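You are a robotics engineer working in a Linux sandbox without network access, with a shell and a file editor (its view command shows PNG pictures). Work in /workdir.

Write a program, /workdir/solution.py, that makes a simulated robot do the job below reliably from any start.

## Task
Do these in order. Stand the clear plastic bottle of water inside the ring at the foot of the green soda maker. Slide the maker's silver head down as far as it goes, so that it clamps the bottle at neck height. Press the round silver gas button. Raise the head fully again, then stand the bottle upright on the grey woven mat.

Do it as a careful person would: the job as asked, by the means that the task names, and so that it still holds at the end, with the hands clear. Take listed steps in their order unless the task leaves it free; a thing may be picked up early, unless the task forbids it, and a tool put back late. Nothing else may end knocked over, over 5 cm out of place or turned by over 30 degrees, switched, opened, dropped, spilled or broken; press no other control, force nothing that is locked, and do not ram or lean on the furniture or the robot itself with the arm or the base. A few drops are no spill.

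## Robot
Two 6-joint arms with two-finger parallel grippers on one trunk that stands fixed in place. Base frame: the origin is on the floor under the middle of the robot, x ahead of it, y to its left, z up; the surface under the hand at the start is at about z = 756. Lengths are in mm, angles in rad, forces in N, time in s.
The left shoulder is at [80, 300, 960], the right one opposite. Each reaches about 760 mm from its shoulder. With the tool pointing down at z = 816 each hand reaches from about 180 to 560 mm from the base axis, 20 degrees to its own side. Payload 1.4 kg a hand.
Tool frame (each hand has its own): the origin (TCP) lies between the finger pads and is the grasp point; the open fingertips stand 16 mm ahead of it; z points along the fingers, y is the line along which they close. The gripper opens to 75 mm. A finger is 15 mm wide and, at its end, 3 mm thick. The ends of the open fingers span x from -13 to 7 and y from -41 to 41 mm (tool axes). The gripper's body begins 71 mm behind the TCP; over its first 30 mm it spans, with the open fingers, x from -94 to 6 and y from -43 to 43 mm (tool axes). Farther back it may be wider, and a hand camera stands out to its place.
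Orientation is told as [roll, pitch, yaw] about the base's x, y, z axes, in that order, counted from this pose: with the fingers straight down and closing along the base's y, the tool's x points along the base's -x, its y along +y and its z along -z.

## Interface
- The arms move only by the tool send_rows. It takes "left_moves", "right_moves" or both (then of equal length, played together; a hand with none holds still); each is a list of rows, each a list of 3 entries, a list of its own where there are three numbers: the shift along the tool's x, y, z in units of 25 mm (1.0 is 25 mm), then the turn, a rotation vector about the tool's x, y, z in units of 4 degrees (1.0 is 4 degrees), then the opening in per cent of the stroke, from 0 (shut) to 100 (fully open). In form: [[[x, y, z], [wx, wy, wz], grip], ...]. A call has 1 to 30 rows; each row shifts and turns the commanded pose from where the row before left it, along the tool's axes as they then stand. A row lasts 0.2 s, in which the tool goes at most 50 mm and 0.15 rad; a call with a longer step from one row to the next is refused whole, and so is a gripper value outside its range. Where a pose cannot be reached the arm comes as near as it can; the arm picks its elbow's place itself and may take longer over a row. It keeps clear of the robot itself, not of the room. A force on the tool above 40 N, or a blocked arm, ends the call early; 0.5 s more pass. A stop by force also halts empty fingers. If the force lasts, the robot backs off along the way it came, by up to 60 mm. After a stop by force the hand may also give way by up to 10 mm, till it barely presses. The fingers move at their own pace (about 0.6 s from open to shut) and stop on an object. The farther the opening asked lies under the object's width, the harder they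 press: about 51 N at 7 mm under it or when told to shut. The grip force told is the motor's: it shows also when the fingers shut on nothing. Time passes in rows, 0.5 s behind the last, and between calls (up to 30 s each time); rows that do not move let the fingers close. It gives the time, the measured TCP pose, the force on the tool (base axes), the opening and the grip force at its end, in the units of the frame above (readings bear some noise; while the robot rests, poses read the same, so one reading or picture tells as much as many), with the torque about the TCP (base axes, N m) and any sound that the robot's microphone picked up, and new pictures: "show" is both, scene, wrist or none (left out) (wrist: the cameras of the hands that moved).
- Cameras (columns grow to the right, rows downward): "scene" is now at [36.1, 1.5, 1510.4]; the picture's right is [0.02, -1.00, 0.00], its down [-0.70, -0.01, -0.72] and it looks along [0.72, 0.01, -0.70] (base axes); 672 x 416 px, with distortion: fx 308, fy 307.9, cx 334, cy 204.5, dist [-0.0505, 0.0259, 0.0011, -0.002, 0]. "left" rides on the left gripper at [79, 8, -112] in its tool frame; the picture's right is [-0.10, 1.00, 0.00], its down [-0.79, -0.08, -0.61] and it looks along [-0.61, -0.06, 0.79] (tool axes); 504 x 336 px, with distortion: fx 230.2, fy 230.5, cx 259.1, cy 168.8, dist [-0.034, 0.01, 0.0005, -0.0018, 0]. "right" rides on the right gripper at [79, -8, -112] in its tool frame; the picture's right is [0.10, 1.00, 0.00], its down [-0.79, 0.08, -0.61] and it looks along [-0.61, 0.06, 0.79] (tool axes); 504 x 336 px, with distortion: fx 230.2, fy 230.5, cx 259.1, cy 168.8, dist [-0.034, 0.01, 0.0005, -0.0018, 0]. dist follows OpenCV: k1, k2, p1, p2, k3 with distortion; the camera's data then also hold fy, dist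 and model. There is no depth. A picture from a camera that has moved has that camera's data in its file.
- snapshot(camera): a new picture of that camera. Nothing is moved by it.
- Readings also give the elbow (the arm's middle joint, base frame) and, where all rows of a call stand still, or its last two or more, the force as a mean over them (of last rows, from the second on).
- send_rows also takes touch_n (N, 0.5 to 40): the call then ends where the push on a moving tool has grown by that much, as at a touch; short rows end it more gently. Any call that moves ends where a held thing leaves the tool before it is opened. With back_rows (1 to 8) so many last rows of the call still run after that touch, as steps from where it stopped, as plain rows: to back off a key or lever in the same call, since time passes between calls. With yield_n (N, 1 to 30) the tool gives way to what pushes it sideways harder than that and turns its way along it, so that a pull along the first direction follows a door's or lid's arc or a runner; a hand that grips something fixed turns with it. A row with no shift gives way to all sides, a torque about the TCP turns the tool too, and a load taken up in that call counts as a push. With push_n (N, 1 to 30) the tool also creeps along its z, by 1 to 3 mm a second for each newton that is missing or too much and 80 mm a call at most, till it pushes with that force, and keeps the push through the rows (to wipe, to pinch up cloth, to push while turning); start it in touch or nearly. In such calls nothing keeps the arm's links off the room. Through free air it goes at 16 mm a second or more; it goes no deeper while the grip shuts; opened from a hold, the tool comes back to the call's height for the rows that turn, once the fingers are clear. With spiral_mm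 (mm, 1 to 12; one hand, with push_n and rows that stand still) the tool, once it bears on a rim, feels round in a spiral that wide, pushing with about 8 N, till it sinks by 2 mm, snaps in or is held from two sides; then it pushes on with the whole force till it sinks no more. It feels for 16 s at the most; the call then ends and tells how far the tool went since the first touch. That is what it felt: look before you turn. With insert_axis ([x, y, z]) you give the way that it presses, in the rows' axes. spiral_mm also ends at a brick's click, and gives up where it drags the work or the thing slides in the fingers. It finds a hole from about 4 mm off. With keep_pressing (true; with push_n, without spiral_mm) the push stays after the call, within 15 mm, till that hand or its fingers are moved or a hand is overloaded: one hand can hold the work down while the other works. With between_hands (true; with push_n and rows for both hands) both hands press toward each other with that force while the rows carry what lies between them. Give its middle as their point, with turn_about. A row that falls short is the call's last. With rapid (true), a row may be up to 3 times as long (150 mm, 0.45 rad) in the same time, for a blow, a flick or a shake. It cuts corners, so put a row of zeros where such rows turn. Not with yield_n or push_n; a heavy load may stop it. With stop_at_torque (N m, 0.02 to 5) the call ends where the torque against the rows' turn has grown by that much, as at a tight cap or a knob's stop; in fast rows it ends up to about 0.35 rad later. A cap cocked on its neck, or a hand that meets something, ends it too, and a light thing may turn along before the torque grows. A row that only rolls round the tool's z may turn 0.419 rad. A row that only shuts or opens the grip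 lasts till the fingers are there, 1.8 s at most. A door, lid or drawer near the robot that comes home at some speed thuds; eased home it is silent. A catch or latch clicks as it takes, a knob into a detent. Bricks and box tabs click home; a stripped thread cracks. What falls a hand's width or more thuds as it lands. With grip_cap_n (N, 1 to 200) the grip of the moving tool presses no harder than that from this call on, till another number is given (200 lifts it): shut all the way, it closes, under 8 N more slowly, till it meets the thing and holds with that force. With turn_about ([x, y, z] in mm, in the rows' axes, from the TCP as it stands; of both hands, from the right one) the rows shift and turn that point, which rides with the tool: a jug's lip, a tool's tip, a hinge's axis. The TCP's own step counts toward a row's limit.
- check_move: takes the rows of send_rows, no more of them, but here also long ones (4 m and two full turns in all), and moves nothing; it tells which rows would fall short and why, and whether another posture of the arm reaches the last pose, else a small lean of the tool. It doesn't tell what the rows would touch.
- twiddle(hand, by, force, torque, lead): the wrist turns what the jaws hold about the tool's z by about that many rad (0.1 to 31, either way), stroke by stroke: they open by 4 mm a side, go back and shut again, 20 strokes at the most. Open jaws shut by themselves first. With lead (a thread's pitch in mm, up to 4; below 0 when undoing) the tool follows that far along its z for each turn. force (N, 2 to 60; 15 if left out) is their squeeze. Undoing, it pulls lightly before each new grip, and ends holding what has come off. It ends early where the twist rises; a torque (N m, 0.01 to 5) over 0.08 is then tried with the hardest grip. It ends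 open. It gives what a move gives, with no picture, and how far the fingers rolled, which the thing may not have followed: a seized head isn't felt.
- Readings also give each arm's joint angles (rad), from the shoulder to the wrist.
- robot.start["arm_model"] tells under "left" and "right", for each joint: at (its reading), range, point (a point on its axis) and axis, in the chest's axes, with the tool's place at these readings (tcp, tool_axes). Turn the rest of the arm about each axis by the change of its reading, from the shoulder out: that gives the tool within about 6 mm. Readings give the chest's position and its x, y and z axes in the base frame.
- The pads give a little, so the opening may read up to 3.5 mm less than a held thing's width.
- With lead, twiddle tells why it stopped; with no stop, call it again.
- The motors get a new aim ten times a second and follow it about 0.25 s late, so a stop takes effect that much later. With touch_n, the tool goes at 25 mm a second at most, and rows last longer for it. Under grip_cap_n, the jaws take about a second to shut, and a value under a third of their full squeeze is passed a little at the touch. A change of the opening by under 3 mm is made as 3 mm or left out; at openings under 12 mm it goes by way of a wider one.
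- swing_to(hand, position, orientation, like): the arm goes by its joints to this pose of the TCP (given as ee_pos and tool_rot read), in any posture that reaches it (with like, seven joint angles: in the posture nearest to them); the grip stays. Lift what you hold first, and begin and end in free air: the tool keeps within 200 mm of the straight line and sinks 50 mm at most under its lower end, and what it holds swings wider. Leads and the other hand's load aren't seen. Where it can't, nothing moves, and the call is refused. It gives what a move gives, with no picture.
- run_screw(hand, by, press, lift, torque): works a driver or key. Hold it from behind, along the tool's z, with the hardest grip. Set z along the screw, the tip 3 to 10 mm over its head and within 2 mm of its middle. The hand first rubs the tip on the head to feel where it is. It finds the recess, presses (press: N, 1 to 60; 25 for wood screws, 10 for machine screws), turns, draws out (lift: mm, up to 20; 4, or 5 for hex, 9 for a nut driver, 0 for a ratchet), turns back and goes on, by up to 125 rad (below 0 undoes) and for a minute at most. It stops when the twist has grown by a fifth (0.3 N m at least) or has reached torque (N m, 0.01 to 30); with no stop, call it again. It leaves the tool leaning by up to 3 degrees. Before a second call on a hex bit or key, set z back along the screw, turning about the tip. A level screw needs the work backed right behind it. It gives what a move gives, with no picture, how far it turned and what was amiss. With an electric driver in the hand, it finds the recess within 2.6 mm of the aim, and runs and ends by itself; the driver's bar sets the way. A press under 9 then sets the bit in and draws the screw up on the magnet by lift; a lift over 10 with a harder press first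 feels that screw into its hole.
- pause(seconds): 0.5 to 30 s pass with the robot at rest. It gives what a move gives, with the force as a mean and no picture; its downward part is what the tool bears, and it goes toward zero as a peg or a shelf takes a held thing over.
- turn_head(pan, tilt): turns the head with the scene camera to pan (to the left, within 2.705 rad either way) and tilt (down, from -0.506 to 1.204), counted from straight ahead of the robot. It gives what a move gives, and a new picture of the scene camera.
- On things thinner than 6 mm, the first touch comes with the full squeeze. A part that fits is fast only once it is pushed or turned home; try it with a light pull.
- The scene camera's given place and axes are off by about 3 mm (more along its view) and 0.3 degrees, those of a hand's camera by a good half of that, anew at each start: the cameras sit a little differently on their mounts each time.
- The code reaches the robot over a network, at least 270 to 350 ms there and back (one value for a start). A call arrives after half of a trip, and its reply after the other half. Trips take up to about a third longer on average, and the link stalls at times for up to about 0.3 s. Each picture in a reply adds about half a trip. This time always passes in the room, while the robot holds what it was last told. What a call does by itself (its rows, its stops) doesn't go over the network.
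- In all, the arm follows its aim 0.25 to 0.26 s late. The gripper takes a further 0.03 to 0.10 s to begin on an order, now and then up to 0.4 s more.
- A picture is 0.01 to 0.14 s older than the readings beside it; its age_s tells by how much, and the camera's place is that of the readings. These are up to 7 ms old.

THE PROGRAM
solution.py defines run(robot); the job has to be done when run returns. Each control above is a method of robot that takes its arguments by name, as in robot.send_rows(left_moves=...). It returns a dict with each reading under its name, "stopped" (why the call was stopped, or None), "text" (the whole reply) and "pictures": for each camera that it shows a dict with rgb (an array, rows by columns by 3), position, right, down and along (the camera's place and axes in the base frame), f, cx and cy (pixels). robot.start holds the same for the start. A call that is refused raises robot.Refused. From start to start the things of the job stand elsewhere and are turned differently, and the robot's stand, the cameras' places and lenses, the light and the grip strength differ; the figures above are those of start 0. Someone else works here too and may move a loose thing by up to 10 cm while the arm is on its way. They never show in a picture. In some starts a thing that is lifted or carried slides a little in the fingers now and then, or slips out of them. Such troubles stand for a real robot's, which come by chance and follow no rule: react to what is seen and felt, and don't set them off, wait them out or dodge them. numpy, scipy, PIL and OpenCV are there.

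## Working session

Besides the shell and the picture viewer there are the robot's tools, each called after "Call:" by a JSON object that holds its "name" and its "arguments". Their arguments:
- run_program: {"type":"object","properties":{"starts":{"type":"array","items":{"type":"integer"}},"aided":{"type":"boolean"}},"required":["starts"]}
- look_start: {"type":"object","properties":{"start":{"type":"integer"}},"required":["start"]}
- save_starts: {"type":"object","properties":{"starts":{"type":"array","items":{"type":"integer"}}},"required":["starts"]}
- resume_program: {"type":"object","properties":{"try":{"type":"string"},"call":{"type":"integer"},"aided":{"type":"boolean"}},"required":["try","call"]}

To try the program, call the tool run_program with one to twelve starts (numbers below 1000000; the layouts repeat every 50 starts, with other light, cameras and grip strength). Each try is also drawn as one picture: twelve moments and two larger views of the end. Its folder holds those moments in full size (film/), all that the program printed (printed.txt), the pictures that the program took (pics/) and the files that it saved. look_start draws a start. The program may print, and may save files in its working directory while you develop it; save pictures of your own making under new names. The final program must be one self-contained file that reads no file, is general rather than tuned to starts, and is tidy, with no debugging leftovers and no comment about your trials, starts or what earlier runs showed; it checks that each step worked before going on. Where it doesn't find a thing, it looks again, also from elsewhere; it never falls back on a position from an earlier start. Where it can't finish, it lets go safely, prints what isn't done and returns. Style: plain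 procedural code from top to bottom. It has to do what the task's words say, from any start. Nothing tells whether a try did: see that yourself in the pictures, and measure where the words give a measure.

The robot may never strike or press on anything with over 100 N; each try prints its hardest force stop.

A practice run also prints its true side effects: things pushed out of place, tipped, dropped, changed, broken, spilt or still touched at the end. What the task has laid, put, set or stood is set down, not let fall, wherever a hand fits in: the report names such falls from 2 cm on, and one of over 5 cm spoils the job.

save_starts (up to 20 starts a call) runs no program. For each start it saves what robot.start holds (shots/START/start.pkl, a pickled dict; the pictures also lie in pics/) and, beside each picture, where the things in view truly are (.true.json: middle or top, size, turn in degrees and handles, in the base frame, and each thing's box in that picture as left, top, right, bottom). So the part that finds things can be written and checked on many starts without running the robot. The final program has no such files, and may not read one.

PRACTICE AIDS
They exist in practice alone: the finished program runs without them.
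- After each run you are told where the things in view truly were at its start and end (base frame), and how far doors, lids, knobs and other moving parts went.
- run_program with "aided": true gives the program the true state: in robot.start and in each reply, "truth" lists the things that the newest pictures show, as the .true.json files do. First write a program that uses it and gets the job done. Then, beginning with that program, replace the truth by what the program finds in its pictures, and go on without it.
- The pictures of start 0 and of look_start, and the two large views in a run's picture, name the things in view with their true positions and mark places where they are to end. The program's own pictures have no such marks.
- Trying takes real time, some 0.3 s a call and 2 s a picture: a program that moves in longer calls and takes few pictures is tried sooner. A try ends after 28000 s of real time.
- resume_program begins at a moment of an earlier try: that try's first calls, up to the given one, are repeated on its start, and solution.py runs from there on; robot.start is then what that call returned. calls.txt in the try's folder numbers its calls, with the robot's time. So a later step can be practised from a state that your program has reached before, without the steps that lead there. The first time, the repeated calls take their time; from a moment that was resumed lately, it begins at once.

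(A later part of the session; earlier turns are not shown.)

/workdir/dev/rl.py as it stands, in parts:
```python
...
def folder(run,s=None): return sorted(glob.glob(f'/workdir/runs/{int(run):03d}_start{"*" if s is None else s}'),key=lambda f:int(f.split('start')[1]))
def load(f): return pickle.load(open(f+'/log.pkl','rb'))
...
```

```bash
cd /workdir; sed -n 330,700p src/d_job.py; cat src/z_dbg.py
```

```text
def recover(arm, world):
    """After trouble: set down the bottle if it is still held, and draw the hand back and up."""
    if arm["parked"] or "maker" not in world:
        return
    maker, rotation = world["maker"], wanted_pose(arm)[1]
    azimuth = azimuth_of(rotation)
    if arm["hold"] is not None:
        world["bottle"] = held_bottle(arm)[0]
        if holds_bottle(arm):
            if np.linalg.norm(from_foot(maker, world["bottle"])) < FOOT_BERTH - 15:
                bear(arm, np.r_[world["bottle"][:2], SEAT + HOVER], azimuth, True, 5)
                lift_out(arm, maker, azimuth)
            world["bottle"] = standing_at(maker, held_bottle(arm)[0])
            touch_down(arm, world["bottle"], azimuth)
        let_go(arm, 40)
    withdraw(arm, 80)
    arm["sighted"] = False


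# ---------------------------------------------------------------- the job's steps

def survey(robot, arms, world):
    for arm in arms:
        park(arm)
    world["maker"] = look_for(robot, "the soda maker", lambda picture: find_maker(picture, 0))
    world["bottle"] = look_for(robot, "the bottle", find_bottle, world["maker"]["seat"])


def bottle_into_ring(robot, arms, world):
    maker, foot = track_maker(robot, world), track_bottle(robot, world)
    arm = best_arm(arms, lambda arm: plan_carrying(arm, maker, foot, *plan_taking(arm, maker, maker["seat"])[:2], maker["seat"]))[0]
    azimuth = take_bottle(robot, arms, arm, world)

    if world["bottle"][2] != SEAT:
        maker = track_maker(robot, world)
        pitch = arm["hold"]["dip"] / 2 - LEAN
        azimuth = best_approach(arm, maker, maker["seat"] + UP * (NECK + HOVER), pitch, 140, BOTTLE_WEIGHT, leeway=35)[1]
        carry(arm, maker, maker["seat"] - 140 * heading(azimuth), azimuth)
        for distance in (140, 60):
            hover_before_ring(arm, world["maker"], azimuth, distance)
            picture = snapshot(robot, arm["hand"])
            sight(arm, picture, world["maker"])
            check_hold(arm, picture)
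            hover_over(robot, arm, world, -distance * heading(azimuth), azimuth, 10)
    offset = np.zeros(3)
    for _ in range(3):
        hover_over(robot, arm, world, offset, azimuth, 2)
        touch_down(arm, world["maker"]["seat"] + offset, azimuth, True)
        error = ring_error(robot, arm, world, SEAT)[0]
        if np.linalg.norm(error) < 4.5:
            break
        offset = np.clip(offset - 0.6 * error, -6, 6)
    let_go(arm, 110)

    maker, picture = track_maker(robot, world), snapshot(robot)
    foot, axis, score = fit_bottle(picture, edge_field(picture), maker["seat"], 6, 0.04)
    note("seated", arm, foot=foot, axis=axis, score=score, maker=maker)  #DBG
    world["bottle"] = foot
    if score < 0.25 or np.linalg.norm(foot - maker["seat"]) > 12 or axis[2] < np.cos(2.2 * DEG):
        raise RuntimeError("the bottle doesn't stand within the ring")


def lower_head(robot, arms, world):
    maker = track_maker(robot, world)
    if maker["drop"] == HEAD_TRAVEL:
        return
    top = on_maker(maker, 10, 0, HEAD[5] - maker["drop"] + TIP_BELOW_TCP)
    arm, azimuth, dip = best_arm(arms, lambda arm: best_approach(arm, maker, top, 12 * DEG, 60, shove=-23, slant=60))
    face_maker(arms, arm, maker)
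    above = np.r_[top[:2], SEAT + HEAD[5] + 40]
    travel(arms, arm, above, aim(azimuth, dip))
    set_grip(arm, 0)
    move(arm, top, aim(azimuth, dip), step=10)
    if push(arm, -1, HEAD_TRAVEL - maker["drop"], 12):
        world["maker"] = dict(maker, drop=HEAD_TRAVEL)
    move(arm, above, aim(azimuth, dip))
    back_off(arm, 110)
    if track_maker(robot, world)["drop"] < HEAD_TRAVEL:
        raise RuntimeError("the head is not all the way down")


def plan_press(arm, maker):
    button = on_maker(maker, BUTTON[0] - 15, 0, BUTTON[5] + TIP_BELOW_TCP + 15)
    return best_approach(arm, maker, button, 12 * DEG, 90, leeway=45, lower=10)


def press_button(robot, arms, world):
    maker = track_maker(robot, world)
    arm, azimuth, dip = best_arm(arms, lambda arm: plan_press(arm, maker))
    rotation = aim(azimuth, dip)
    button = on_maker(maker, BUTTON[0], 0, BUTTON[5] + TIP_BELOW_TCP) - 16 * heading(azimuth)
    stand_off = button + UP * 20 - 90 * heading(azimuth)
    face_maker(arms, arm, maker)
    travel(arms, arm, stand_off, rotation)
    set_grip(arm, 0)
    home_in(arm, stand_off, rotation, 12, maker)
    move(arm, button + UP * 20, rotation, step=15)
    move(arm, button, step=6)
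    settle(arm, 4)
    push(arm, -1, 25, 15)
    move(arm, button + UP * 25, rotation)
    back_off(arm, 200 if np.cos(azimuth - maker["yaw"]) < 0.9 else 120)
    if not arm["clicked"]:
        raise RuntimeError("the gas button didn't click")


def steady_maker(arms, arm, maker):
    """Lay shut fingertips on the maker's foot, between the ring and the column. Tells whether they reach there."""
    tip = on_maker(maker, 49, -41 * arm["side"], 3)
    cost, azimuth, dip = best_approach(arm, maker, tip, 35 * DEG, 70, shove=-18, roll=np.pi / 2, slant=55, leeway=15, lower=10)
    note("plan", arm, cost=cost, rest=[azimuth / DEG, dip / DEG])  #DBG
    if cost > 8:
        return False
    rotation = aim(azimuth, dip, arm["side"] * np.pi / 2)
    position = tip - 16 * rotation[:, 2]
    stand_off = position + UP * 35 - 65 * heading(azimuth)
    face_maker(arms, arm, maker)
    travel(arms, arm, stand_off - 50 * heading(azimuth), rotation)
    set_grip(arm, 0)
    move(arm, stand_off + UP * 20 - 50 * heading(azimuth), rotation)
    home_in(arm, stand_off, rotation, 12, maker)
    move(arm, position + UP * 20, rotation, step=12)
    settle(arm, 3)
    move(arm, position, rotation, step=6)
    return True


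def plan_fork(arm, maker):
    point = on_maker(maker, 33, -26 * arm["side"], (HEAD[4] + HEAD[5]) / 2 - maker["drop"])
    return *best_approach(arm, maker, point, -5 * DEG, 110, shove=30, roll=np.pi / 2, slant=55, leeway=10), point


def raise_head(robot, arms, world):
    """One hand's open jaws, one above the other, fork the head's side next to the bottle's neck.
    The other hand holds the maker down, which would tip otherwise."""
    maker = track_maker(robot, world)
    if maker["drop"] == 0:
        return
    arm, azimuth, dip, fork = best_arm(arms, lambda arm: plan_fork(arm, maker))
    rotation = aim(azimuth, dip, arm["side"] * np.pi / 2)
    face_maker(arms, arm, maker)
    helpers = [other for other in arms if other is not arm and steady_maker(arms, other, maker)]
    travel([arm] if helpers else arms, arm, fork - 110 * heading(azimuth), rotation)
    set_grip(arm, 100)
    home_in(arm, fork - 110 * heading(azimuth), rotation, 14, maker)
    home_in(arm, fork - 65 * heading(azimuth), rotation, 8, maker)
    move(arm, fork, rotation, step=10)
    settle(arm, 3)
    note("forked", arm, shot=True)  #DBG
    move(arm, fork + UP * 15, step=6)
    if push(arm, 1, maker["drop"], 18, helpers):
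        world["maker"] = dict(maker, drop=0)
    risen = maker["drop"] if arm["clicked"] else min(true_pose(arm)[0][2] - 15 - fork[2], maker["drop"])
    move(arm, fork + UP * (risen + 3), rotation)
    back_off(arm, 120)
    for helper in helpers:
        move(helper, wanted_pose(helper)[0] + UP * 30, step=10)
        withdraw(helper, 110)
    if track_maker(robot, world)["drop"] > 0:
        raise RuntimeError("the head is not all the way up")


def plan_setting(arm, maker, mat):
    """The cost, azimuth and place of the best spot for this arm: near the mat's middle, and clear of the trunk."""
    spots, depths = mat
    best = np.inf, 0.0, spots[0]
    for spot, depth in zip(spots[::37], depths[::37]):
        neck = spot + UP * (NECK + HOVER)
        radial = np.arctan2(*(spot - arm["shoulder"])[1::-1])
        off_middle = max(0, 120 - depth) / 12 + np.linalg.norm(spot - spots.mean(0)) / 40
        if spot[0] > 245 and off_middle < best[0]:
            for azimuth in radial + arm["side"] * np.array([0, 15, 30]) * DEG:
                cost = off_middle + crowding(maker, neck, azimuth) + strain(arm, neck, aim(azimuth, -4 * DEG), BOTTLE_WEIGHT)
                if cost < best[0]:
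                    best = cost, azimuth, spot
    return best


def bottle_onto_mat(robot, arms, world):
    mat = look_for(robot, "the mat", find_mat)
    mat = look_for(robot, "the mat", find_mat, mat[0].mean(0))
    maker, foot = track_maker(robot, world), track_bottle(robot, world)
    if foot[2] == TABLE and on_mat(robot, foot):
        return
    arm = best_arm(arms, lambda arm: plan_carrying(arm, maker, foot, *plan_setting(arm, maker, mat)))[0]
    azimuth = take_bottle(robot, arms, arm, world)
    if world["bottle"][2] == SEAT:
        lift_out(arm, maker, azimuth)
    check_hold(arm, snapshot(robot, arm["hand"]))

    _, azimuth, spot = plan_setting(arm, maker, mat)
    note("spot", arm, spot=spot, azimuth=azimuth / DEG)  #DBG
    carry(arm, maker, spot, azimuth)
    check_hold(arm, snapshot(robot, arm["hand"]))
    settle(arm, 3)
    touch_down(arm, spot, azimuth)
    note("down", arm, shot=True)  #DBG
    let_go(arm, 60)
    world["bottle"] = spot
    withdraw(arm, 30)
    if not on_mat(robot, track_bottle(robot, world)):
        raise RuntimeError("the bottle doesn't stand on the mat")


def run(robot):
    arms = [new_arm(robot, "right", 1), new_arm(robot, "left", -1)]
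    world = {}
    steps = [(survey, "find the soda maker and the bottle"),
             (bottle_into_ring, "stand the bottle in the ring"),
             (lower_head, "slide the head down"),
             (press_button, "press the gas button"),
             (raise_head, "raise the head"),
             (bottle_onto_mat, "stand the bottle on the mat")]
    for number, (step, name) in enumerate(steps):
        for _ in range(5):
            try:
                note("step", None, name=name)  #DBG
                step(robot, arms, world)
                break
            except (RuntimeError, robot.Refused) as trouble:
                print(f"Trouble, trying to {name}: {trouble}")
                note("trouble", None, text=str(trouble))  #DBG
                for arm in arms:
                    try:
                        recover(arm, world)
                    except (RuntimeError, robot.Refused) as trouble:
                        print(f"Trouble, drawing the {arm['hand']} hand back: {trouble}")
        else:
            print("Not done:", "; ".join(name for _, name in steps[number:]))
            return
    print("Done: the water is fizzed and the bottle stands on the mat.")


import pickle, copy, time, traceback
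LOG = []
CALL = [0]
ROBOT = []


def note(tag, arm, shot=False, **more):
    if shot:
        ROBOT[0].snapshot(camera="scene")
    state = arm and {k: copy.deepcopy(v) for k, v in arm.items() if k not in ("robot", "reply")}
    LOG.append(("note", CALL[0], tag, state, copy.deepcopy(more)))


class Spy:
    def __init__(self, robot):
        self.r, self.start, self.Refused = robot, robot.start, robot.Refused
        self.keep("start", {}, robot.start)

    def keep(self, name, args, reply):
        slim = dict(reply, pictures={k: {a: b for a, b in v.items() if a != "rgb"} for k, v in (reply.get("pictures") or {}).items()})
        LOG.append(("call", CALL[0], name, args, slim))

    def __getattr__(self, name):
        def call(**args):
            CALL[0] += 1
            t0, c0 = time.time(), time.process_time()
            reply = getattr(self.r, name)(**args)
            self.keep(name, args, dict(reply, wall=(t0, time.time(), c0)))
            return reply
        return call


real_run = run


def run(robot):
    ROBOT.append(Spy(robot))
    try:
        real_run(ROBOT[0])
    finally:
        pickle.dump(LOG, open("log.pkl", "wb"))
```

```bash
cd /workdir; ls runs | tail -5; ls runs/023* | head -30; cat dev/rl.py; ls dev
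```

```text
023_start90
023_start92
023_start93
023_start95
023_start98
runs/023_start103:
calls.txt
film
film.png
log.pkl
pics
printed.txt
solution.py

runs/023_start56:
calls.txt
film
film.png
log.pkl
pics
printed.txt
solution.py

runs/023_start61:
calls.txt
film
film.png
log.pkl
pics
printed.txt
solution.py

runs/023_start67:
calls.txt
film
import pickle,sys,glob,json,cv2,numpy as np
import sol
from sol import DEG,UP
np.set_printoptions(precision=1,suppress=True,linewidth=220)
def folder(run,s=None): return sorted(glob.glob(f'/workdir/runs/{int(run):03d}_start{"*" if s is None else s}'),key=lambda f:int(f.split('start')[1]))
def load(f): return pickle.load(open(f+'/log.pkl','rb'))
def pictures(f,L,cam):
    """call number -> picture with rgb"""
    fs=sorted(glob.glob(f'{f}/pics/*_{cam}.png')); cs=[e for e in L if e[0]=='call' and cam in e[4]['pictures']]
    return {e[1]:(e[4]['pictures'][cam],p) for e,p in zip(cs,fs)}
def pic(P,k):
    k=max(i for i in P if i<=k); c,p=P[k]; return dict(c,rgb=cv2.imread(p)[...,::-1].copy())
def walk(L):
    T={}; r={}
    for e in L:
        if e[0]=='call':
            if 'left_ee_pos' in e[4] or 'right_ee_pos' in e[4]: r={**r,**e[4]}
            if e[4]['pictures']:
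                for t in e[4].get('truth') or []: T[t['name']]=t
        yield e,r,T
def fmt(v):
    if isinstance(v,dict) and 'seat' in v: return f"{v['seat'][:2]}/{v['yaw']/DEG:.1f}/{v['drop']:.0f}"
    if isinstance(v,tuple): return '('+' '.join(fmt(x) for x in v)+')'
    if isinstance(v,np.ndarray): return str(v) if abs(np.linalg.norm(v)-1)>1e-3 else 'ax'+str(v[:2]/DEG)
    if isinstance(v,(float,np.floating)): return f'{v:.2f}'
    return str(v)[:90]
def show(f,tags=None,lo=0,hi=9999):
    for e,r,T in walk(load(f)):
        if e[0]!='note' or not lo<=e[1]<=hi or (tags and e[2] not in tags) or (not tags and e[2]=='play'): continue
        _,k,tag,a,more=e; o=[k,f"{r['time_s']:.0f}s",tag]
        if a:
            a=dict(a,reply=r); p,R=sol.read_pose(a); wp,wR=sol.pose_at(a,a['want']); h=a['hand']
            o+=[h[0].upper(),(p+a['shift']).round()]
            if tag=='play': o+=['dp',p-wp,'dR',sol.turn_between(wR,R)/DEG,f"ld{a['load']:.1f}",'F',r[h+'_ft_force'],'w',r[h+'_width'],(r['stopped'] or '')[:40]]
            if tag=='sight': o+=['sh',a['shift'].round(),'tn',sol.turn_between(np.eye(3),a['turn'])/DEG]
        o+=[f'{n}={fmt(v)}' for n,v in more.items() if not(tag=='sight' and n in('maker','foot'))]
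        b=T.get('soda bottle'); s=T.get('soda maker bottle seat')
        if tag in('ring','seated','taken','hold','bottle','mat') and b and s: o+=['|TRUE b-s',np.array(b['centre'])[:2]-s['top'][:2],'tilt',b['tilt'],'z',b['foot_top_z'][0]]
        if tag=='maker' and s: o+=['|TRUE',s['top'],s['yaw']+90,T.get('soda maker head',{}).get('now')]
        print(*o)
if __name__=='__main__':
    a=sys.argv; show(folder(a[1],a[2])[0],a[3].split(',') if len(a)>3 and a[3]!='-' else None,*map(int,a[4:]))
b1.py
b2.py
b3.py
cases_mat.pkl
cases_scene.pkl
d1.py
errs.py
exp.py
fit1.pkl
geo.py
gt12.pkl
headonly.py
kin.py
mock.py
mont.py
p1.py
rl.py
s1.py
s2.py
s3.py
s4.py
sol.py
t1.py
t2.py
t3.py
t4.py
t5.py
t6.py
t7.py
t8.py
tab.py
v2.py
v3.py
v4.py
v5.py
v6.py
vis.py
wall.py
x1.py
x2.py
x3.py
x4.py
x5.py
x6.py
x7.py
xlib.py
y1.py
y2.py
y3.py
y4.py
y5.py
y6.py
z1.py
z10.py
z11.py
z2.py
z3.py
z4.py
z5.py
z6.py
z7.py
z8.py
z9.py
```

```bash
cd /workdir; python dev/rl.py 23 56 taken,hold,trouble,step,bottle,spot,mat,plan; python dev/rl.py 23 85 taken,hold,trouble,step,bottle,spot,mat,plan
```

```text
0 0s step name=find the soda maker and the bottle
8 15s step name=stand the bottle in the ring
10 20s bottle foot=[ 422.8 -282.8  756.5] score=0.58 |TRUE b-s [ -94. -208.] tilt 0 z 757.0
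10 20s plan R [ 326. -575. 1302.] cost=1.40 rest=[]
16 31s bottle foot=[ 422.8 -282.8  756.5] score=0.59 |TRUE b-s [ -94. -208.] tilt 0 z 757.0
19 34s bottle foot=[ 422.8 -282.8  756.5] score=0.59 |TRUE b-s [ -94. -208.] tilt 0 z 757.0
24 42s taken R [ 421. -285.  967.] |TRUE b-s [ -93. -209.] tilt 0 z 757.0
27 45s hold R [ 421. -285.  986.] slid=[ 1.  -1.1  1. ] turned=[ 0.6 -1.1  0. ] score=0.41 |TRUE b-s [ -93. -208.] tilt 0 z 775.0
32 52s hold R [ 427. -207. 1009.] slid=[ 1.6 -0.3  1.8] turned=[ 0.  -0.3  0. ] score=0.43 |TRUE b-s [ -79. -127.] tilt 3 z 790.0
37 58s hold R [ 463. -141. 1005.] slid=[-6.3 -0.7  2.4] turned=[-0.2 -0.2  0. ] score=0.34 |TRUE b-s [-40. -59.] tilt 4 z 788.0
52 80s step name=slide the head down
53 83s plan R [ 441. -185.  988.] cost=0.00 rest=[np.float64(60.0), np.float64(12.0)]
63 107s step name=press the gas button
64 109s plan R [ 465. -168. 1145.] cost=0.00 rest=[np.float64(45.0), np.float64(12.0)]
73 128s step name=raise the head
74 130s plan R [ 479. -227. 1188.] cost=2.97 rest=[np.float64(65.0), np.float64(-5.0), array([ 548., -100., 1026.])]
74 130s plan L [ 328.  575. 1304.] cost=0.00 rest=[np.float64(-54.691583814051505), 35.0]
110 209s step name=stand the bottle on the mat
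114 218s bottle foot=[513.1 -71.1 776.5] score=0.47 |TRUE b-s [-2.  3.] tilt 0 z 777.0
114 218s plan R [ 499. -210. 1085.] cost=10.03 rest=[]
117 224s bottle foot=[513.  -71.2 776.5] score=0.47 |TRUE b-s [-2.  3.] tilt 0 z 777.0
120 227s bottle foot=[513.  -71.2 776.5] score=0.47 |TRUE b-s [-2.  3.] tilt 0 z 777.0
125 235s taken R [510. -73. 989.] |TRUE b-s [-3.  4.] tilt 0 z 777.0
126 238s trouble text=the bottle has left the fingers
134 252s step name=stand the bottle on the mat
138 260s bottle foot=[510.  -67.7 776.5] score=0.47 |TRUE b-s [-4. -1.] tilt 0 z 777.0
138 260s plan L [ 322.  585. 1311.] cost=9.27 rest=[]
141 267s bottle foot=[509.7 -67.6 776.5] score=0.49 |TRUE b-s [-4. -1.] tilt 0 z 777.0
146 272s bottle foot=[510.1 -67.7 776.5] score=0.48 |TRUE b-s [-4. -1.] tilt 0 z 777.0
154 284s taken L [506. -65. 985.] |TRUE b-s [-7. -6.] tilt 1 z 777.0
158 288s hold L [ 507.  -52. 1007.] slid=[-0.1 -0.5  4.2] turned=[ 0.2 -1.3  0. ] score=0.37 |TRUE b-s [-9. -2.] tilt 4 z 794.0
164 297s hold L [488.  76. 989.] slid=[-1.5  1.4 -0.4] turned=[2.2 0.2 0. ] score=0.29 |TRUE b-s [-31. 145.] tilt 2 z 773.0
164 297s spot L [488.  76. 989.] spot=[536.  248.  759.5] azimuth=-36.22
167 302s hold L [533. 250. 986.] slid=[-1.8 -0.2  1. ] turned=[-2.1 -0.2  0. ] score=0.25 |TRUE b-s [  7. 305.] tilt 3 z 766.0
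179 322s bottle foot=[516.7 229.  756.5] score=0.23 |TRUE b-s [  5. 301.] tilt 0 z 758.0
180 325s mat foot=[516.7 229.  756.5] woven=1.00 |TRUE b-s [  5. 301.] tilt 0 z 758.0
0 0s step name=find the soda maker and the bottle
8 15s step name=stand the bottle in the ring
10 20s bottle foot=[ 407.  -276.   756.5] score=0.59 |TRUE b-s [-105. -210.] tilt 0 z 757.0
10 20s plan R [ 327. -575. 1304.] cost=1.40 rest=[]
16 30s bottle foot=[ 407.  -276.   756.5] score=0.59 |TRUE b-s [-105. -210.] tilt 0 z 757.0
19 34s bottle foot=[ 406.9 -275.9  756.5] score=0.59 |TRUE b-s [-105. -210.] tilt 0 z 757.0
24 42s taken R [ 405. -277.  965.] |TRUE b-s [-104. -210.] tilt 0 z 757.0
27 44s hold R [ 405. -278.  984.] slid=[-0.2 -2.4 -0.4] turned=[-0.1 -0.5  0. ] score=0.27 |TRUE b-s [-104. -211.] tilt 0 z 774.0
32 52s hold R [ 412. -194. 1012.] slid=[-0.1 -2.5 -1. ] turned=[ 0.1 -1.3  0. ] score=0.24 |TRUE b-s [ -87. -121.] tilt 5 z 792.0
37 58s hold R [ 453. -132. 1006.] slid=[-5.2 -0.3  4.2] turned=[0.3 0.3 0. ] score=0.17 |TRUE b-s [-46. -61.] tilt 5 z 786.0
56 83s step name=slide the head down
57 86s plan R [ 431. -172.  993.] cost=0.00 rest=[np.float64(60.0), np.float64(12.0)]
72 118s step name=press the gas button
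73 120s plan R [ 459. -161. 1145.] cost=0.00 rest=[np.float64(45.0), np.float64(12.0)]
82 139s step name=raise the head
83 141s plan R [ 469. -218. 1189.] cost=2.99 rest=[np.float64(65.0), np.float64(-3.0), array([ 535.,  -91., 1026.])]
83 141s plan L [ 329.  576. 1303.] cost=0.00 rest=[np.float64(-54.84571991327266), 35.0]
122 230s step name=stand the bottle on the mat
126 238s bottle foot=[511.4 -62.3 776.5] score=0.51 |TRUE b-s [1. 4.] tilt 0 z 777.0
126 238s plan L [ 331.  581. 1277.] cost=3.11 rest=[]
131 250s bottle foot=[511.4 -62.3 776.5] score=0.52 |TRUE b-s [1. 4.] tilt 0 z 777.0
136 256s bottle foot=[511.4 -62.2 776.5] score=0.52 |TRUE b-s [1. 4.] tilt 0 z 777.0
142 264s taken L [513. -59. 986.] |TRUE b-s [0. 4.] tilt 0 z 777.0
143 268s trouble text=the bottle has left the fingers
151 283s step name=stand the bottle on the mat
155 290s bottle foot=[506.2 -64.7 776.5] score=0.51 |TRUE b-s [-4.  2.] tilt 0 z 777.0
155 290s plan L [ 348.  574. 1287.] cost=3.04 rest=[]
163 303s bottle foot=[506.2 -64.6 776.5] score=0.52 |TRUE b-s [-4.  2.] tilt 0 z 777.0
168 308s bottle foot=[506.2 -64.7 776.5] score=0.52 |TRUE b-s [-4.  2.] tilt 0 z 777.0
176 320s taken L [507. -62. 988.] |TRUE b-s [-6.  2.] tilt 1 z 777.0
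180 324s hold L [ 503.  -50. 1007.] slid=[-2.7 -0.1 -0.5] turned=[ 0.1 -0.6  0. ] score=0.47 |TRUE b-s [-12.   4.] tilt 3 z 791.0
185 332s hold L [475.  73. 981.] slid=[-2.6  0.1 -0.2] turned=[-1.  -0.3  0. ] score=0.46 |TRUE b-s [-39. 135.] tilt 2 z 772.0
185 332s spot L [475.  73. 981.] spot=[492.  260.  759.5] azimuth=-20.30
188 338s hold L [489. 261. 985.] slid=[-1.5 -1.4 -0.3] turned=[-1.1 -1.9  0. ] score=0.40 |TRUE b-s [-27. 331.] tilt 1 z 770.0
200 357s bottle foot=[481.8 262.7 756.5] score=0.25 |TRUE b-s [-26. 331.] tilt 0 z 758.0
201 360s mat foot=[481.8 262.7 756.5] woven=1.00 |TRUE b-s [-26. 331.] tilt 0 z 758.0
```

```bash
cd /workdir; for s in 56 61 82 92 71 85 93 98 95 103 90; do echo == $s; python dev/rl.py 23 $s push | cut -c1-200; done
```

```text
== 56
58 95s push R [ 522.  -72. 1116.] force=12 gone=-0.30 clicked=False stop=None hp=[]
59 98s push R [ 517.  -75. 1086.] force=15 gone=29.50 clicked=False stop=None hp=[]
60 102s push R [ 516.  -75. 1061.] force=15 gone=55.00 clicked=True stop=None hp=[]
71 123s push R [ 621.  -86. 1164.] force=15 gone=-0.55 clicked=True stop=None hp=[]
99 181s push R [ 549. -100. 1043.] force=18 gone=2.02 clicked=False stop=None hp=[array([561. , -25.8, 803. ])]
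100 184s push R [ 548. -100. 1059.] force=21 gone=18.22 clicked=False stop=None hp=[array([561.1, -25.8, 803.1])]
101 188s push R [ 547. -100. 1083.] force=21 gone=42.12 clicked=False stop=None hp=[array([561. , -25.9, 802.8])]
102 192s push R [ 548. -101. 1098.] force=21 gone=56.72 clicked=True stop=None hp=[array([561.3, -25. , 802.6])]
== 61
99 149s push R [ 571. -114. 1084.] force=12 gone=31.92 clicked=False stop=None hp=[]
100 152s push R [ 571. -114. 1059.] force=12 gone=56.92 clicked=True stop=None hp=[]
112 174s push R [ 671. -128. 1162.] force=15 gone=1.10 clicked=True stop=None hp=[]
139 231s push R [ 595. -141. 1063.] force=18 gone=21.74 clicked=False stop=None hp=[array([604.4, -60.9, 780.1])]
140 234s push R [ 593. -142. 1091.] force=18 gone=49.34 clicked=True stop=None hp=[array([604.3, -62.3, 780.2])]
== 82
70 114s push R [ 509.  -73. 1079.] force=12 gone=37.02 clicked=True stop=None hp=[]
83 138s push R [ 612.  -82. 1165.] force=15 gone=-1.43 clicked=False stop=None hp=[]
84 141s push R [ 615.  -78. 1165.] force=18 gone=-1.73 clicked=False stop=None hp=[]
85 145s push R [ 613.  -80. 1165.] force=21 gone=-1.33 clicked=False stop=None hp=[]
86 149s push R [ 614.  -81. 1165.] force=24 gone=-1.13 clicked=False stop=None hp=[]
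87 152s push R [ 618.  -78. 1172.] force=27 gone=-8.73 clicked=False stop=stopped in row 11 (right hand): the arm was blocked (hand on something outside); the comma hp=[]
88 155s push R [ 599.  -81. 1162.] force=30 gone=1.47 clicked=True stop=stopped in row 10 (right hand): the arm was blocked (hand on something outside); the comma hp=[]
114 211s push R [ 536.  -99. 1062.] force=18 gone=20.88 clicked=False stop=None hp=[array([543.5, -15.9, 786.4])]
115 215s push R [ 534.  -98. 1088.] force=18 gone=46.78 clicked=True stop=None hp=[array([543.1, -17. , 786.5])]
== 92
85 129s push R [ 524.  -18. 1121.] force=12 gone=-5.30 clicked=False stop=None hp=[]
86 132s push R [ 525.  -19. 1122.] force=15 gone=-5.50 clicked=False stop=None hp=[]
87 136s push R [ 517.  -22. 1087.] force=18 gone=29.10 clicked=False stop=None hp=[]
88 139s push R [ 518.  -20. 1066.] force=18 gone=49.70 clicked=True stop=None hp=[]
100 162s push R [ 620.  -28. 1163.] force=15 gone=0.79 clicked=True stop=None hp=[]
126 215s push R [ 547.  -46. 1042.] force=18 gone=1.01 clicked=False stop=None hp=[array([552.3,  32.8, 786. ])]
127 219s push R [ 547.  -45. 1042.] force=21 gone=1.21 clicked=False stop=None hp=[array([552.2,  32.6, 785.5])]
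128 223s push R [ 547.  -44. 1044.] force=24 gone=3.11 clicked=False stop=None hp=[array([552.4,  33. , 785.9])]
129 227s push R [ 543.  -46. 1072.] force=27 gone=30.31 clicked=False stop=None hp=[array([552.9,  33.8, 785.8])]
130 231s push R [ 544.  -44. 1094.] force=27 gone=53.21 clicked=True stop=None hp=[array([552.6,  34. , 785.5])]
== 71
77 120s push R [ 525.  -76. 1082.] force=12 gone=34.26 clicked=True stop=None hp=[]
91 145s push R [ 625.  -83. 1164.] force=15 gone=-0.19 clicked=True stop=None hp=[]
117 199s push R [ 552. -100. 1062.] force=18 gone=21.14 clicked=False stop=None hp=[array([556.6, -19.3, 782.1])]
118 202s push R [ 551. -101. 1087.] force=18 gone=45.44 clicked=True stop=None hp=[array([556.7, -19.2, 782.1])]
== 85
66 103s push R [ 516.  -66. 1119.] force=12 gone=-2.85 clicked=False stop=None hp=[]
67 106s push R [ 514.  -65. 1119.] force=15 gone=-2.95 clicked=False stop=None hp=[]
68 110s push R [ 515.  -66. 1117.] force=18 gone=-1.45 clicked=False stop=None hp=[]
69 113s push R [ 509.  -67. 1084.] force=21 gone=32.15 clicked=True stop=None hp=[]
80 134s push R [ 611.  -76. 1164.] force=15 gone=-0.41 clicked=True stop=None hp=[]
109 192s push R [ 536.  -92. 1043.] force=18 gone=2.15 clicked=False stop=None hp=[array([540.6, -10.9, 779.9])]
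110 196s push R [ 537.  -92. 1044.] force=21 gone=2.35 clicked=False stop=None hp=[array([540.7, -10.6, 779.6])]
111 199s push R [ 536.  -92. 1044.] force=24 gone=3.15 clicked=False stop=None hp=[array([540.2, -11.8, 779.8])]
112 203s push R [ 535.  -92. 1066.] force=27 gone=25.05 clicked=False stop=None hp=[array([540.3, -10.8, 779.7])]
113 207s push R [ 535.  -92. 1089.] force=27 gone=47.95 clicked=False stop=None hp=[array([540. , -11.3, 779.6])]
114 211s push R [ 535.  -92. 1100.] force=27 gone=58.85 clicked=True stop=None hp=[array([540.1, -10.8, 779.7])]
== 93
62 101s push R [ 528.  -68. 1120.] force=12 gone=-3.58 clicked=False stop=None hp=[]
63 104s push R [ 527.  -68. 1120.] force=15 gone=-3.68 clicked=False stop=None hp=[]
64 107s push R [ 521.  -71. 1087.] force=18 gone=28.82 clicked=False stop=None hp=[]
65 111s push R [ 523.  -69. 1065.] force=18 gone=50.82 clicked=True stop=None hp=[]
76 132s push R [ 627.  -79. 1163.] force=15 gone=0.38 clicked=True stop=None hp=[]
103 189s push R [ 549.  -95. 1043.] force=18 gone=1.89 clicked=False stop=None hp=[array([559.4, -18.1, 792.5])]
104 192s push R [ 549.  -95. 1044.] force=21 gone=2.39 clicked=False stop=None hp=[array([559.2, -18.2, 792.8])]
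105 196s push R [ 548.  -94. 1058.] force=24 gone=17.19 clicked=False stop=None hp=[array([559.5, -17.8, 792.6])]
106 200s push R [ 547.  -95. 1081.] force=27 gone=39.99 clicked=True stop=None hp=[array([558.9, -18.6, 792.5])]
== 98
61 96s push R [ 523.  -69. 1117.] force=12 gone=-0.57 clicked=False stop=None hp=[]
62 100s push R [ 523.  -67. 1116.] force=15 gone=-0.27 clicked=False stop=None hp=[]
63 103s push R [ 523.  -67. 1116.] force=18 gone=-0.27 clicked=False stop=None hp=[]
64 106s push R [ 525.  -67. 1116.] force=21 gone=-0.07 clicked=False stop=None hp=[]
65 110s push R [ 518.  -69. 1083.] force=24 gone=33.23 clicked=False stop=None hp=[]
66 114s push R [ 520.  -70. 1061.] force=24 gone=54.53 clicked=True stop=None hp=[]
77 134s push R [ 621.  -79. 1160.] force=15 gone=3.59 clicked=True stop=None hp=[]
124 225s push R [ 545.  -95. 1043.] force=18 gone=1.98 clicked=False stop=None hp=[array([553.9, -18. , 796.4])]
125 229s push R [ 545.  -95. 1044.] force=21 gone=2.28 clicked=False stop=None hp=[array([554. , -17.8, 796.4])]
126 232s push R [ 545.  -94. 1044.] force=24 gone=2.48 clicked=False stop=None hp=[array([553.9, -18.2, 795.9])]
127 236s push R [ 545.  -95. 1044.] force=27 gone=2.68 clicked=False stop=None hp=[array([553.8, -18.2, 795.9])]
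128 241s push R [ 544.  -95. 1060.] force=30 gone=18.98 clicked=False stop=None hp=[array([554. , -18.2, 796.1])]
129 245s push R [ 543.  -95. 1082.] force=30 gone=40.88 clicked=False stop=None hp=[array([554.1, -18.1, 796. ])]
130 249s push R [ 543.  -94. 1099.] force=30 gone=58.08 clicked=True stop=None hp=[array([554.2, -17.9, 796. ])]
== 95
81 128s push R [ 526. -119. 1118.] force=12 gone=-1.88 clicked=False stop=None hp=[]
82 132s push R [ 525. -118. 1118.] force=15 gone=-2.18 clicked=False stop=None hp=[]
83 135s push R [ 525. -119. 1118.] force=18 gone=-2.08 clicked=False stop=None hp=[]
84 139s push R [ 525. -120. 1089.] force=21 gone=27.32 clicked=False stop=None hp=[]
85 142s push R [ 521. -120. 1063.] force=21 gone=52.82 clicked=True stop=None hp=[]
99 168s push R [ 624. -128. 1164.] force=15 gone=-0.72 clicked=False stop=None hp=[]
100 172s push R [ 623. -129. 1164.] force=18 gone=-0.62 clicked=False stop=None hp=[]
101 175s push R [ 627. -127. 1165.] force=21 gone=-1.02 clicked=False stop=None hp=[]
102 179s push R [ 626. -126. 1164.] force=24 gone=-0.92 clicked=False stop=None hp=[]
103 183s push R [ 625. -128. 1164.] force=27 gone=-0.62 clicked=False stop=None hp=[]
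104 186s push R [ 626. -125. 1168.] force=30 gone=-4.32 clicked=False stop=stopped in row 9 (right hand): the arm was blocked (hand on something outside); the comman hp=[]
105 188s push R [ 605. -120. 1159.] force=33 gone=4.68 clicked=True stop=stopped in row 9 (right hand): the arm was blocked (hand on something outside); the comman hp=[]
132 246s push R [ 551. -145. 1047.] force=18 gone=5.32 clicked=False stop=None hp=[array([560.2, -68.3, 796.1])]
133 250s push R [ 552. -146. 1047.] force=21 gone=6.12 clicked=False stop=None hp=[array([559.7, -69.3, 796. ])]
134 253s push R [ 552. -145. 1048.] force=24 gone=6.32 clicked=False stop=None hp=[array([560.4, -68. , 796.1])]
135 257s push R [ 552. -146. 1048.] force=27 gone=6.52 clicked=False stop=None hp=[array([560.4, -69.1, 796. ])]
136 262s push R [ 551. -145. 1061.] force=30 gone=19.82 clicked=False stop=None hp=[array([559.6, -69.9, 795.7])]
137 266s push R [ 549. -146. 1084.] force=33 gone=43.22 clicked=True stop=None hp=[array([559.9, -70. , 795.7])]
== 103
59 92s push R [ 565.  -15. 1115.] force=12 gone=1.05 clicked=False stop=None hp=[]
60 95s push R [ 564.  -13. 1115.] force=15 gone=1.05 clicked=False stop=None hp=[]
61 98s push R [ 565.  -13. 1115.] force=18 gone=1.25 clicked=False stop=None hp=[]
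62 102s push R [ 566.  -12. 1114.] force=21 gone=1.85 clicked=False stop=None hp=[]
63 105s push R [ 562.  -14. 1070.] force=24 gone=46.25 clicked=True stop=None hp=[]
74 127s push R [ 661.  -23. 1160.] force=15 gone=3.78 clicked=True stop=None hp=[]
104 186s push R [ 587.  -40. 1044.] force=18 gone=3.11 clicked=False stop=None hp=[array([601.1,  36.1, 799.7])]
105 190s push R [ 587.  -40. 1045.] force=21 gone=3.71 clicked=False stop=None hp=[array([600.9,  35.2, 799.6])]
106 193s push R [ 588.  -40. 1045.] force=24 gone=3.51 clicked=False stop=None hp=[array([600.9,  35.5, 799.8])]
107 197s push R [ 588.  -40. 1045.] force=27 gone=4.21 clicked=False stop=None hp=[array([600.9,  35.8, 799.5])]
108 200s push R [ 590.  -40. 1045.] force=30 gone=3.81 clicked=False stop=stopped in row 9 (right hand): the arm was blocked (hand on something outside); the comman hp=[array([598.3,  34.2, 800.1])]
109 202s push R [ 587.  -44. 1067.] force=33 gone=26.01 clicked=False stop=stopped in row 9 (right hand): the arm was blocked (hand on something outside); the comman hp=[array([594.7,  34.3, 799.9])]
110 205s push R [ 584.  -44. 1085.] force=33 gone=43.51 clicked=False stop=stopped in row 9 (right hand): the arm was blocked (hand on something outside); the comman hp=[array([594.1,  35.2, 800.9])]
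111 207s push R [ 583.  -43. 1093.] force=33 gone=51.81 clicked=False stop=stopped in row 9 (right hand): the arm was blocked (hand on something outside); the comman hp=[array([590.9,  34.3, 800.7])]
112 210s push R [ 580.  -43. 1102.] force=36 gone=60.31 clicked=True stop=stopped in row 9 (right hand): the arm was blocked (hand on something outside); the comman hp=[array([590. ,  33.9, 800.7])]
== 90
61 102s push R [ 568.  -15. 1116.] force=12 gone=-0.31 clicked=False stop=None hp=[]
62 105s push R [ 569.  -17. 1117.] force=15 gone=-0.51 clicked=False stop=None hp=[]
63 108s push R [ 570.  -17. 1116.] force=18 gone=0.19 clicked=False stop=None hp=[]
64 112s push R [ 568.  -18. 1094.] force=21 gone=21.99 clicked=False stop=None hp=[]
65 116s push R [ 563.  -19. 1062.] force=21 gone=53.59 clicked=True stop=None hp=[]
76 138s push R [ 666.  -30. 1161.] force=15 gone=2.35 clicked=True stop=None hp=[]
104 196s push R [ 591.  -45. 1044.] force=18 gone=2.33 clicked=False stop=None hp=[array([597.8,  34. , 784.2])]
105 200s push R [ 591.  -45. 1044.] force=21 gone=2.43 clicked=False stop=None hp=[array([597.6,  33.5, 784.5])]
106 203s push R [ 590.  -44. 1044.] force=24 gone=2.53 clicked=False stop=None hp=[array([597.7,  34.2, 784.3])]
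107 206s push R [ 591.  -44. 1045.] force=27 gone=3.43 clicked=False stop=stopped in row 9 (right hand): the arm was blocked (hand on something outside); the comman hp=[array([598.8,  33.4, 788.2])]
108 209s push R [ 590.  -46. 1064.] force=30 gone=22.93 clicked=False stop=stopped in row 10 (right hand): the arm was blocked (hand on something outside); the comma hp=[array([597.1,  33.4, 786.6])]
109 211s push R [ 591.  -47. 1072.] force=30 gone=30.73 clicked=False stop=stopped in row 9 (right hand): the arm was blocked (hand on something outside); the comman hp=[array([594.7,  32.4, 786.1])]
110 214s push R [ 590.  -47. 1085.] force=33 gone=43.73 clicked=False stop=stopped in row 9 (right hand): the arm was blocked (hand on something outside); the comman hp=[array([592.2,  33.2, 784.3])]
111 216s push R [ 586.  -47. 1101.] force=36 gone=59.53 clicked=True stop=stopped in row 9 (right hand): the arm was blocked (hand on something outside); the comman hp=[array([588.9,  32.9, 784.3])]
```

```bash
cd /workdir; cat > dev/txt.py <<'E'
import sys; sys.path.insert(0,'/workdir/dev')
from rl import *
a=sys.argv; L=load(folder(a[1],a[2])[0])
for e in L:
    if e[0]=='call' and int(a[3])<=e[1]<=int(a[4]):
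        r=e[4]
        print('---',e[1],e[2],{k:(len(v) if isinstance(v,list) and k.endswith('moves') else v) for k,v in e[3].items()})
        t=r.get('text','')
        print('\n'.join(l[:300] for l in t.split('\n') if not any(w in l for w in ('elbow','chest','head pan','truth'))) if len(a)>5 else (r.get('stopped'),[l for l in t.split('\n') if 'heard' in l]))
E
python dev/txt.py 23 56 123 127 v | cut -c1-260 | head -120
```

```text
--- 123 send_rows {'right_moves': 5, 'show': 'none'}
time_s: 233.2
left_ee_pos: [328.5, 576.6, 1302.1]
left_tool_rot: [3.0, -1.553, -2.204]
left_ft_force: [1.1, 0.7, 1.8]
left_torque: [-0.03, 0.06, 0.01]
left_width: 0.0
left_grasp_force: 42.3
left_joint angles: [-0.803, -0.346, 0.0, 1.597, 0.302, 1.564, -0.002]
right_ee_pos: [524.0, -61.5, 985.5]
right_tool_rot: [2.157, -1.497, -1.15]
right_ft_force: [-1.8, -1.1, 1.3]
right_torque: [0.01, -0.05, 0.06]
right_width: 75.0
right_grasp_force: 0.1
right_joint angles: [0.248, 0.456, 0.0, 2.142, -1.082, 0.813, 0.099]
right joints allow a turn about the tool's z of: [1.92, -2.094]
--- 124 send_rows {'right_moves': 3, 'show': 'none'}
time_s: 234.9
left_ee_pos: [328.4, 576.6, 1302.1]
left_tool_rot: [3.002, -1.554, -2.206]
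left_ft_force: [2.0, 1.0, 1.7]
left_mean force: [1.0, 0.56, 1.68]
left_torque: [0.01, 0.05, 0.0]
left_width: 0.0
left_grasp_force: 42.7
left_joint angles: [-0.803, -0.346, 0.0, 1.597, 0.302, 1.564, -0.002]
right_ee_pos: [522.2, -60.0, 986.1]
right_tool_rot: [2.257, -1.503, -1.237]
right_ft_force: [-1.9, -1.7, -0.7]
right_mean force: [-3.07, -1.57, 0.86]
right_torque: [0.0, -0.28, 0.0]
right_width: 43.1
right_grasp_force: 60.1
right_joint angles: [0.25, 0.456, 0.0, 2.142, -1.087, 0.803, 0.094]
right joints allow a turn about the tool's z of: [1.92, -2.094]
--- 125 snapshot {'camera': 'scene'}
taken
--- 126 send_rows {'right_moves': 7, 'show': 'none'}
time_s: 238.4
left_ee_pos: [328.6, 576.5, 1301.9]
left_tool_rot: [2.971, -1.555, -2.177]
left_ft_force: [0.4, -0.3, 0.5]
left_torque: [-0.02, -0.01, 0.02]
left_width: 0.0
left_grasp_force: 42.3
left_joint angles: [-0.803, -0.346, 0.0, 1.597, 0.302, 1.564, -0.003]
right_ee_pos: [508.1, -65.8, 1004.6]
right_tool_rot: [2.57, -1.473, -1.513]
right_ft_force: [-2.6, 0.1, -0.8]
right_torque: [-0.05, 0.06, 0.11]
right_width: 0.0
right_grasp_force: 42.7
right_joint angles: [0.23, 0.403, 0.0, 2.187, -1.141, 0.749, 0.143]
right joints allow a turn about the tool's z of: [1.745, -2.094]
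stopped in row 7 (right hand): the held thing left the tool; the commanded pose is now the measured one
--- 127 send_rows {'right_moves': 2, 'show': 'none'}
time_s: 239.6
left_ee_pos: [328.6, 576.5, 1301.9]
left_tool_rot: [2.978, -1.555, -2.181]
left_ft_force: [-0.4, 0.2, 0.2]
left_mean force: [0.46, 0.0, 0.33]
left_torque: [-0.02, 0.03, -0.01]
left_width: 0.0
left_grasp_force: 42.7
left_joint angles: [-0.803, -0.346, 0.0, 1.599, 0.302, 1.564, -0.002]
right_ee_pos: [508.9, -66.3, 1005.3]
right_tool_rot: [2.601, -1.471, -1.55]
right_ft_force: [-1.0, -0.3, 0.1]
right_mean force: [-1.66, -0.41, -0.34]
right_torque: [-0.02, 0.09, 0.08]
right_width: 0.0
right_grasp_force: 42.9
right_joint angles: [0.23, 0.403, 0.0, 2.187, -1.145, 0.756, 0.143]
right joints allow a turn about the tool's z of: [1.745, -2.094]
```

```bash
cd /workdir; python dev/rl.py 23 85 - 136 151 ; python dev/rl.py 23 85 play 136 146;  python dev/txt.py 23 85 142 144; cat runs/023_start85/printed.txt | tail -20
```

```text
136 256s bottle foot=[511.4 -62.2 776.5] score=0.52 |TRUE b-s [1. 4.] tilt 0 z 777.0
138 259s sight L [513. -41. 987.] sh [ 18.  -3. -18.] tn [ 1.8  1.5 -0.7] score=0.34 bscore=0.50
142 264s taken L [513. -59. 986.] |TRUE b-s [0. 4.] tilt 0 z 777.0
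143 268s trouble text=the bottle has left the fingers
151 283s step name=stand the bottle on the mat
137 259s play L [507. -38. 989.] dp [-0.5 -0.2  1.7] dR [ 0.2 -0.3 -0.1] ld0.0 F [-4.7, 1.8, 0.3] w 75.0 
139 262s play L [510. -59. 990.] dp [-1.1  0.3  2.6] dR [ 0.2 -0.2  0.1] ld0.0 F [-4.7, 1.5, 0.2] w 75.0 
140 263s play L [510. -59. 987.] dp [-0.4  0.1 -0.1] dR [ 0.1 -0.  -0.1] ld0.0 F [-3.7, 1.5, 1.6] w 75.0 
141 264s play L [513. -59. 986.] dp [ 2.1  0.1 -1.2] dR [-0.4  0.1 -0.4] ld0.0 F [-3.0, 1.4, 3.1] w 44.0 
143 268s play L [ 501.  -46. 1021.] dp [-7.2  0.3 14.1] dR [ 2.2 -1.   2.3] ld6.2 F [0.1, 0.0, 0.4] w 0.0 stopped in row 7 (left hand): the held t
144 269s play L [ 501.  -46. 1021.] dp [ 0.  -0.   0.1] dR [ 0.1  0.  -0. ] ld0.0 F [0.3, -0.3, 0.4] w 0.0 
145 271s play L [ 502.  -46. 1023.] dp [0.3 0.4 1.6] dR [ 0.1 -0.3  0.5] ld0.0 F [-0.5, -0.1, -0.2] w 74.8 
146 273s play L [ 497.   -6. 1022.] dp [1.4 0.3 0.7] dR [-0.7 -0.5  0.5] ld0.0 F [4.6, -1.6, -1.4] w 74.8 
--- 142 snapshot {'camera': 'scene'}
(None, [])
--- 143 send_rows {'left_moves': 7, 'show': 'none'}
('stopped in row 7 (left hand): the held thing left the tool; the commanded pose is now the measured one', [])
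--- 144 send_rows {'left_moves': 2, 'show': 'none'}
(None, [])
Trouble, trying to stand the bottle on the mat: the bottle has left the fingers
Done: the water is fizzed and the bottle stands on the mat.
```

```bash
cd /workdir; cat > dev/z12.py <<'E'
import sys,glob; sys.path.insert(0,'/workdir/dev')
from rl import *
for f in sorted(glob.glob('/workdir/runs/0*')):
    try: L=load(f)
    except Exception as ex: continue
    if not isinstance(L,list) or not L or not isinstance(L[0],tuple): continue
    step=None; n=0; ev=[]; last=None
    for e in L:
        if e[0]=='note' and e[2]=='step': step=e[4]['name']
        if e[0]=='note' and e[2]=='taken': n+=1; last=e[1]
        if e[0]=='call' and 'left the tool' in str(e[4].get('stopped')): ev.append((e[1],step,n,last,e[4]['stopped'][:20]))
    if n: print(f.split('/')[-1],n,ev)
E
python dev/z12.py | grep -v '\[\]'; python dev/z12.py | wc -l;  python dev/z12.py | awk '{print $1,$2}' | tr '\n' ';'
```

```text
021_start58 3 [(133, 'stand the bottle on the mat', 2, 132, 'stopped in row 7 (ri')]
023_start56 3 [(126, 'stand the bottle on the mat', 2, 125, 'stopped in row 7 (ri')]
023_start85 3 [(143, 'stand the bottle on the mat', 2, 142, 'stopped in row 7 (le')]
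26
013_start0 4;014_start0 2;014_start3 2;021_start51 2;021_start52 2;021_start54 2;021_start55 2;021_start56 3;021_start57 2;021_start58 3;021_start59 2;021_start60 2;021_start61 2;021_start62 2;023_start103 2;023_start56 3;023_start61 2;023_start67 1;023_start71 2;023_start82 2;023_start85 3;023_start90 2;023_start92 2;023_start93 2;023_start95 2;023_start98 2;
```

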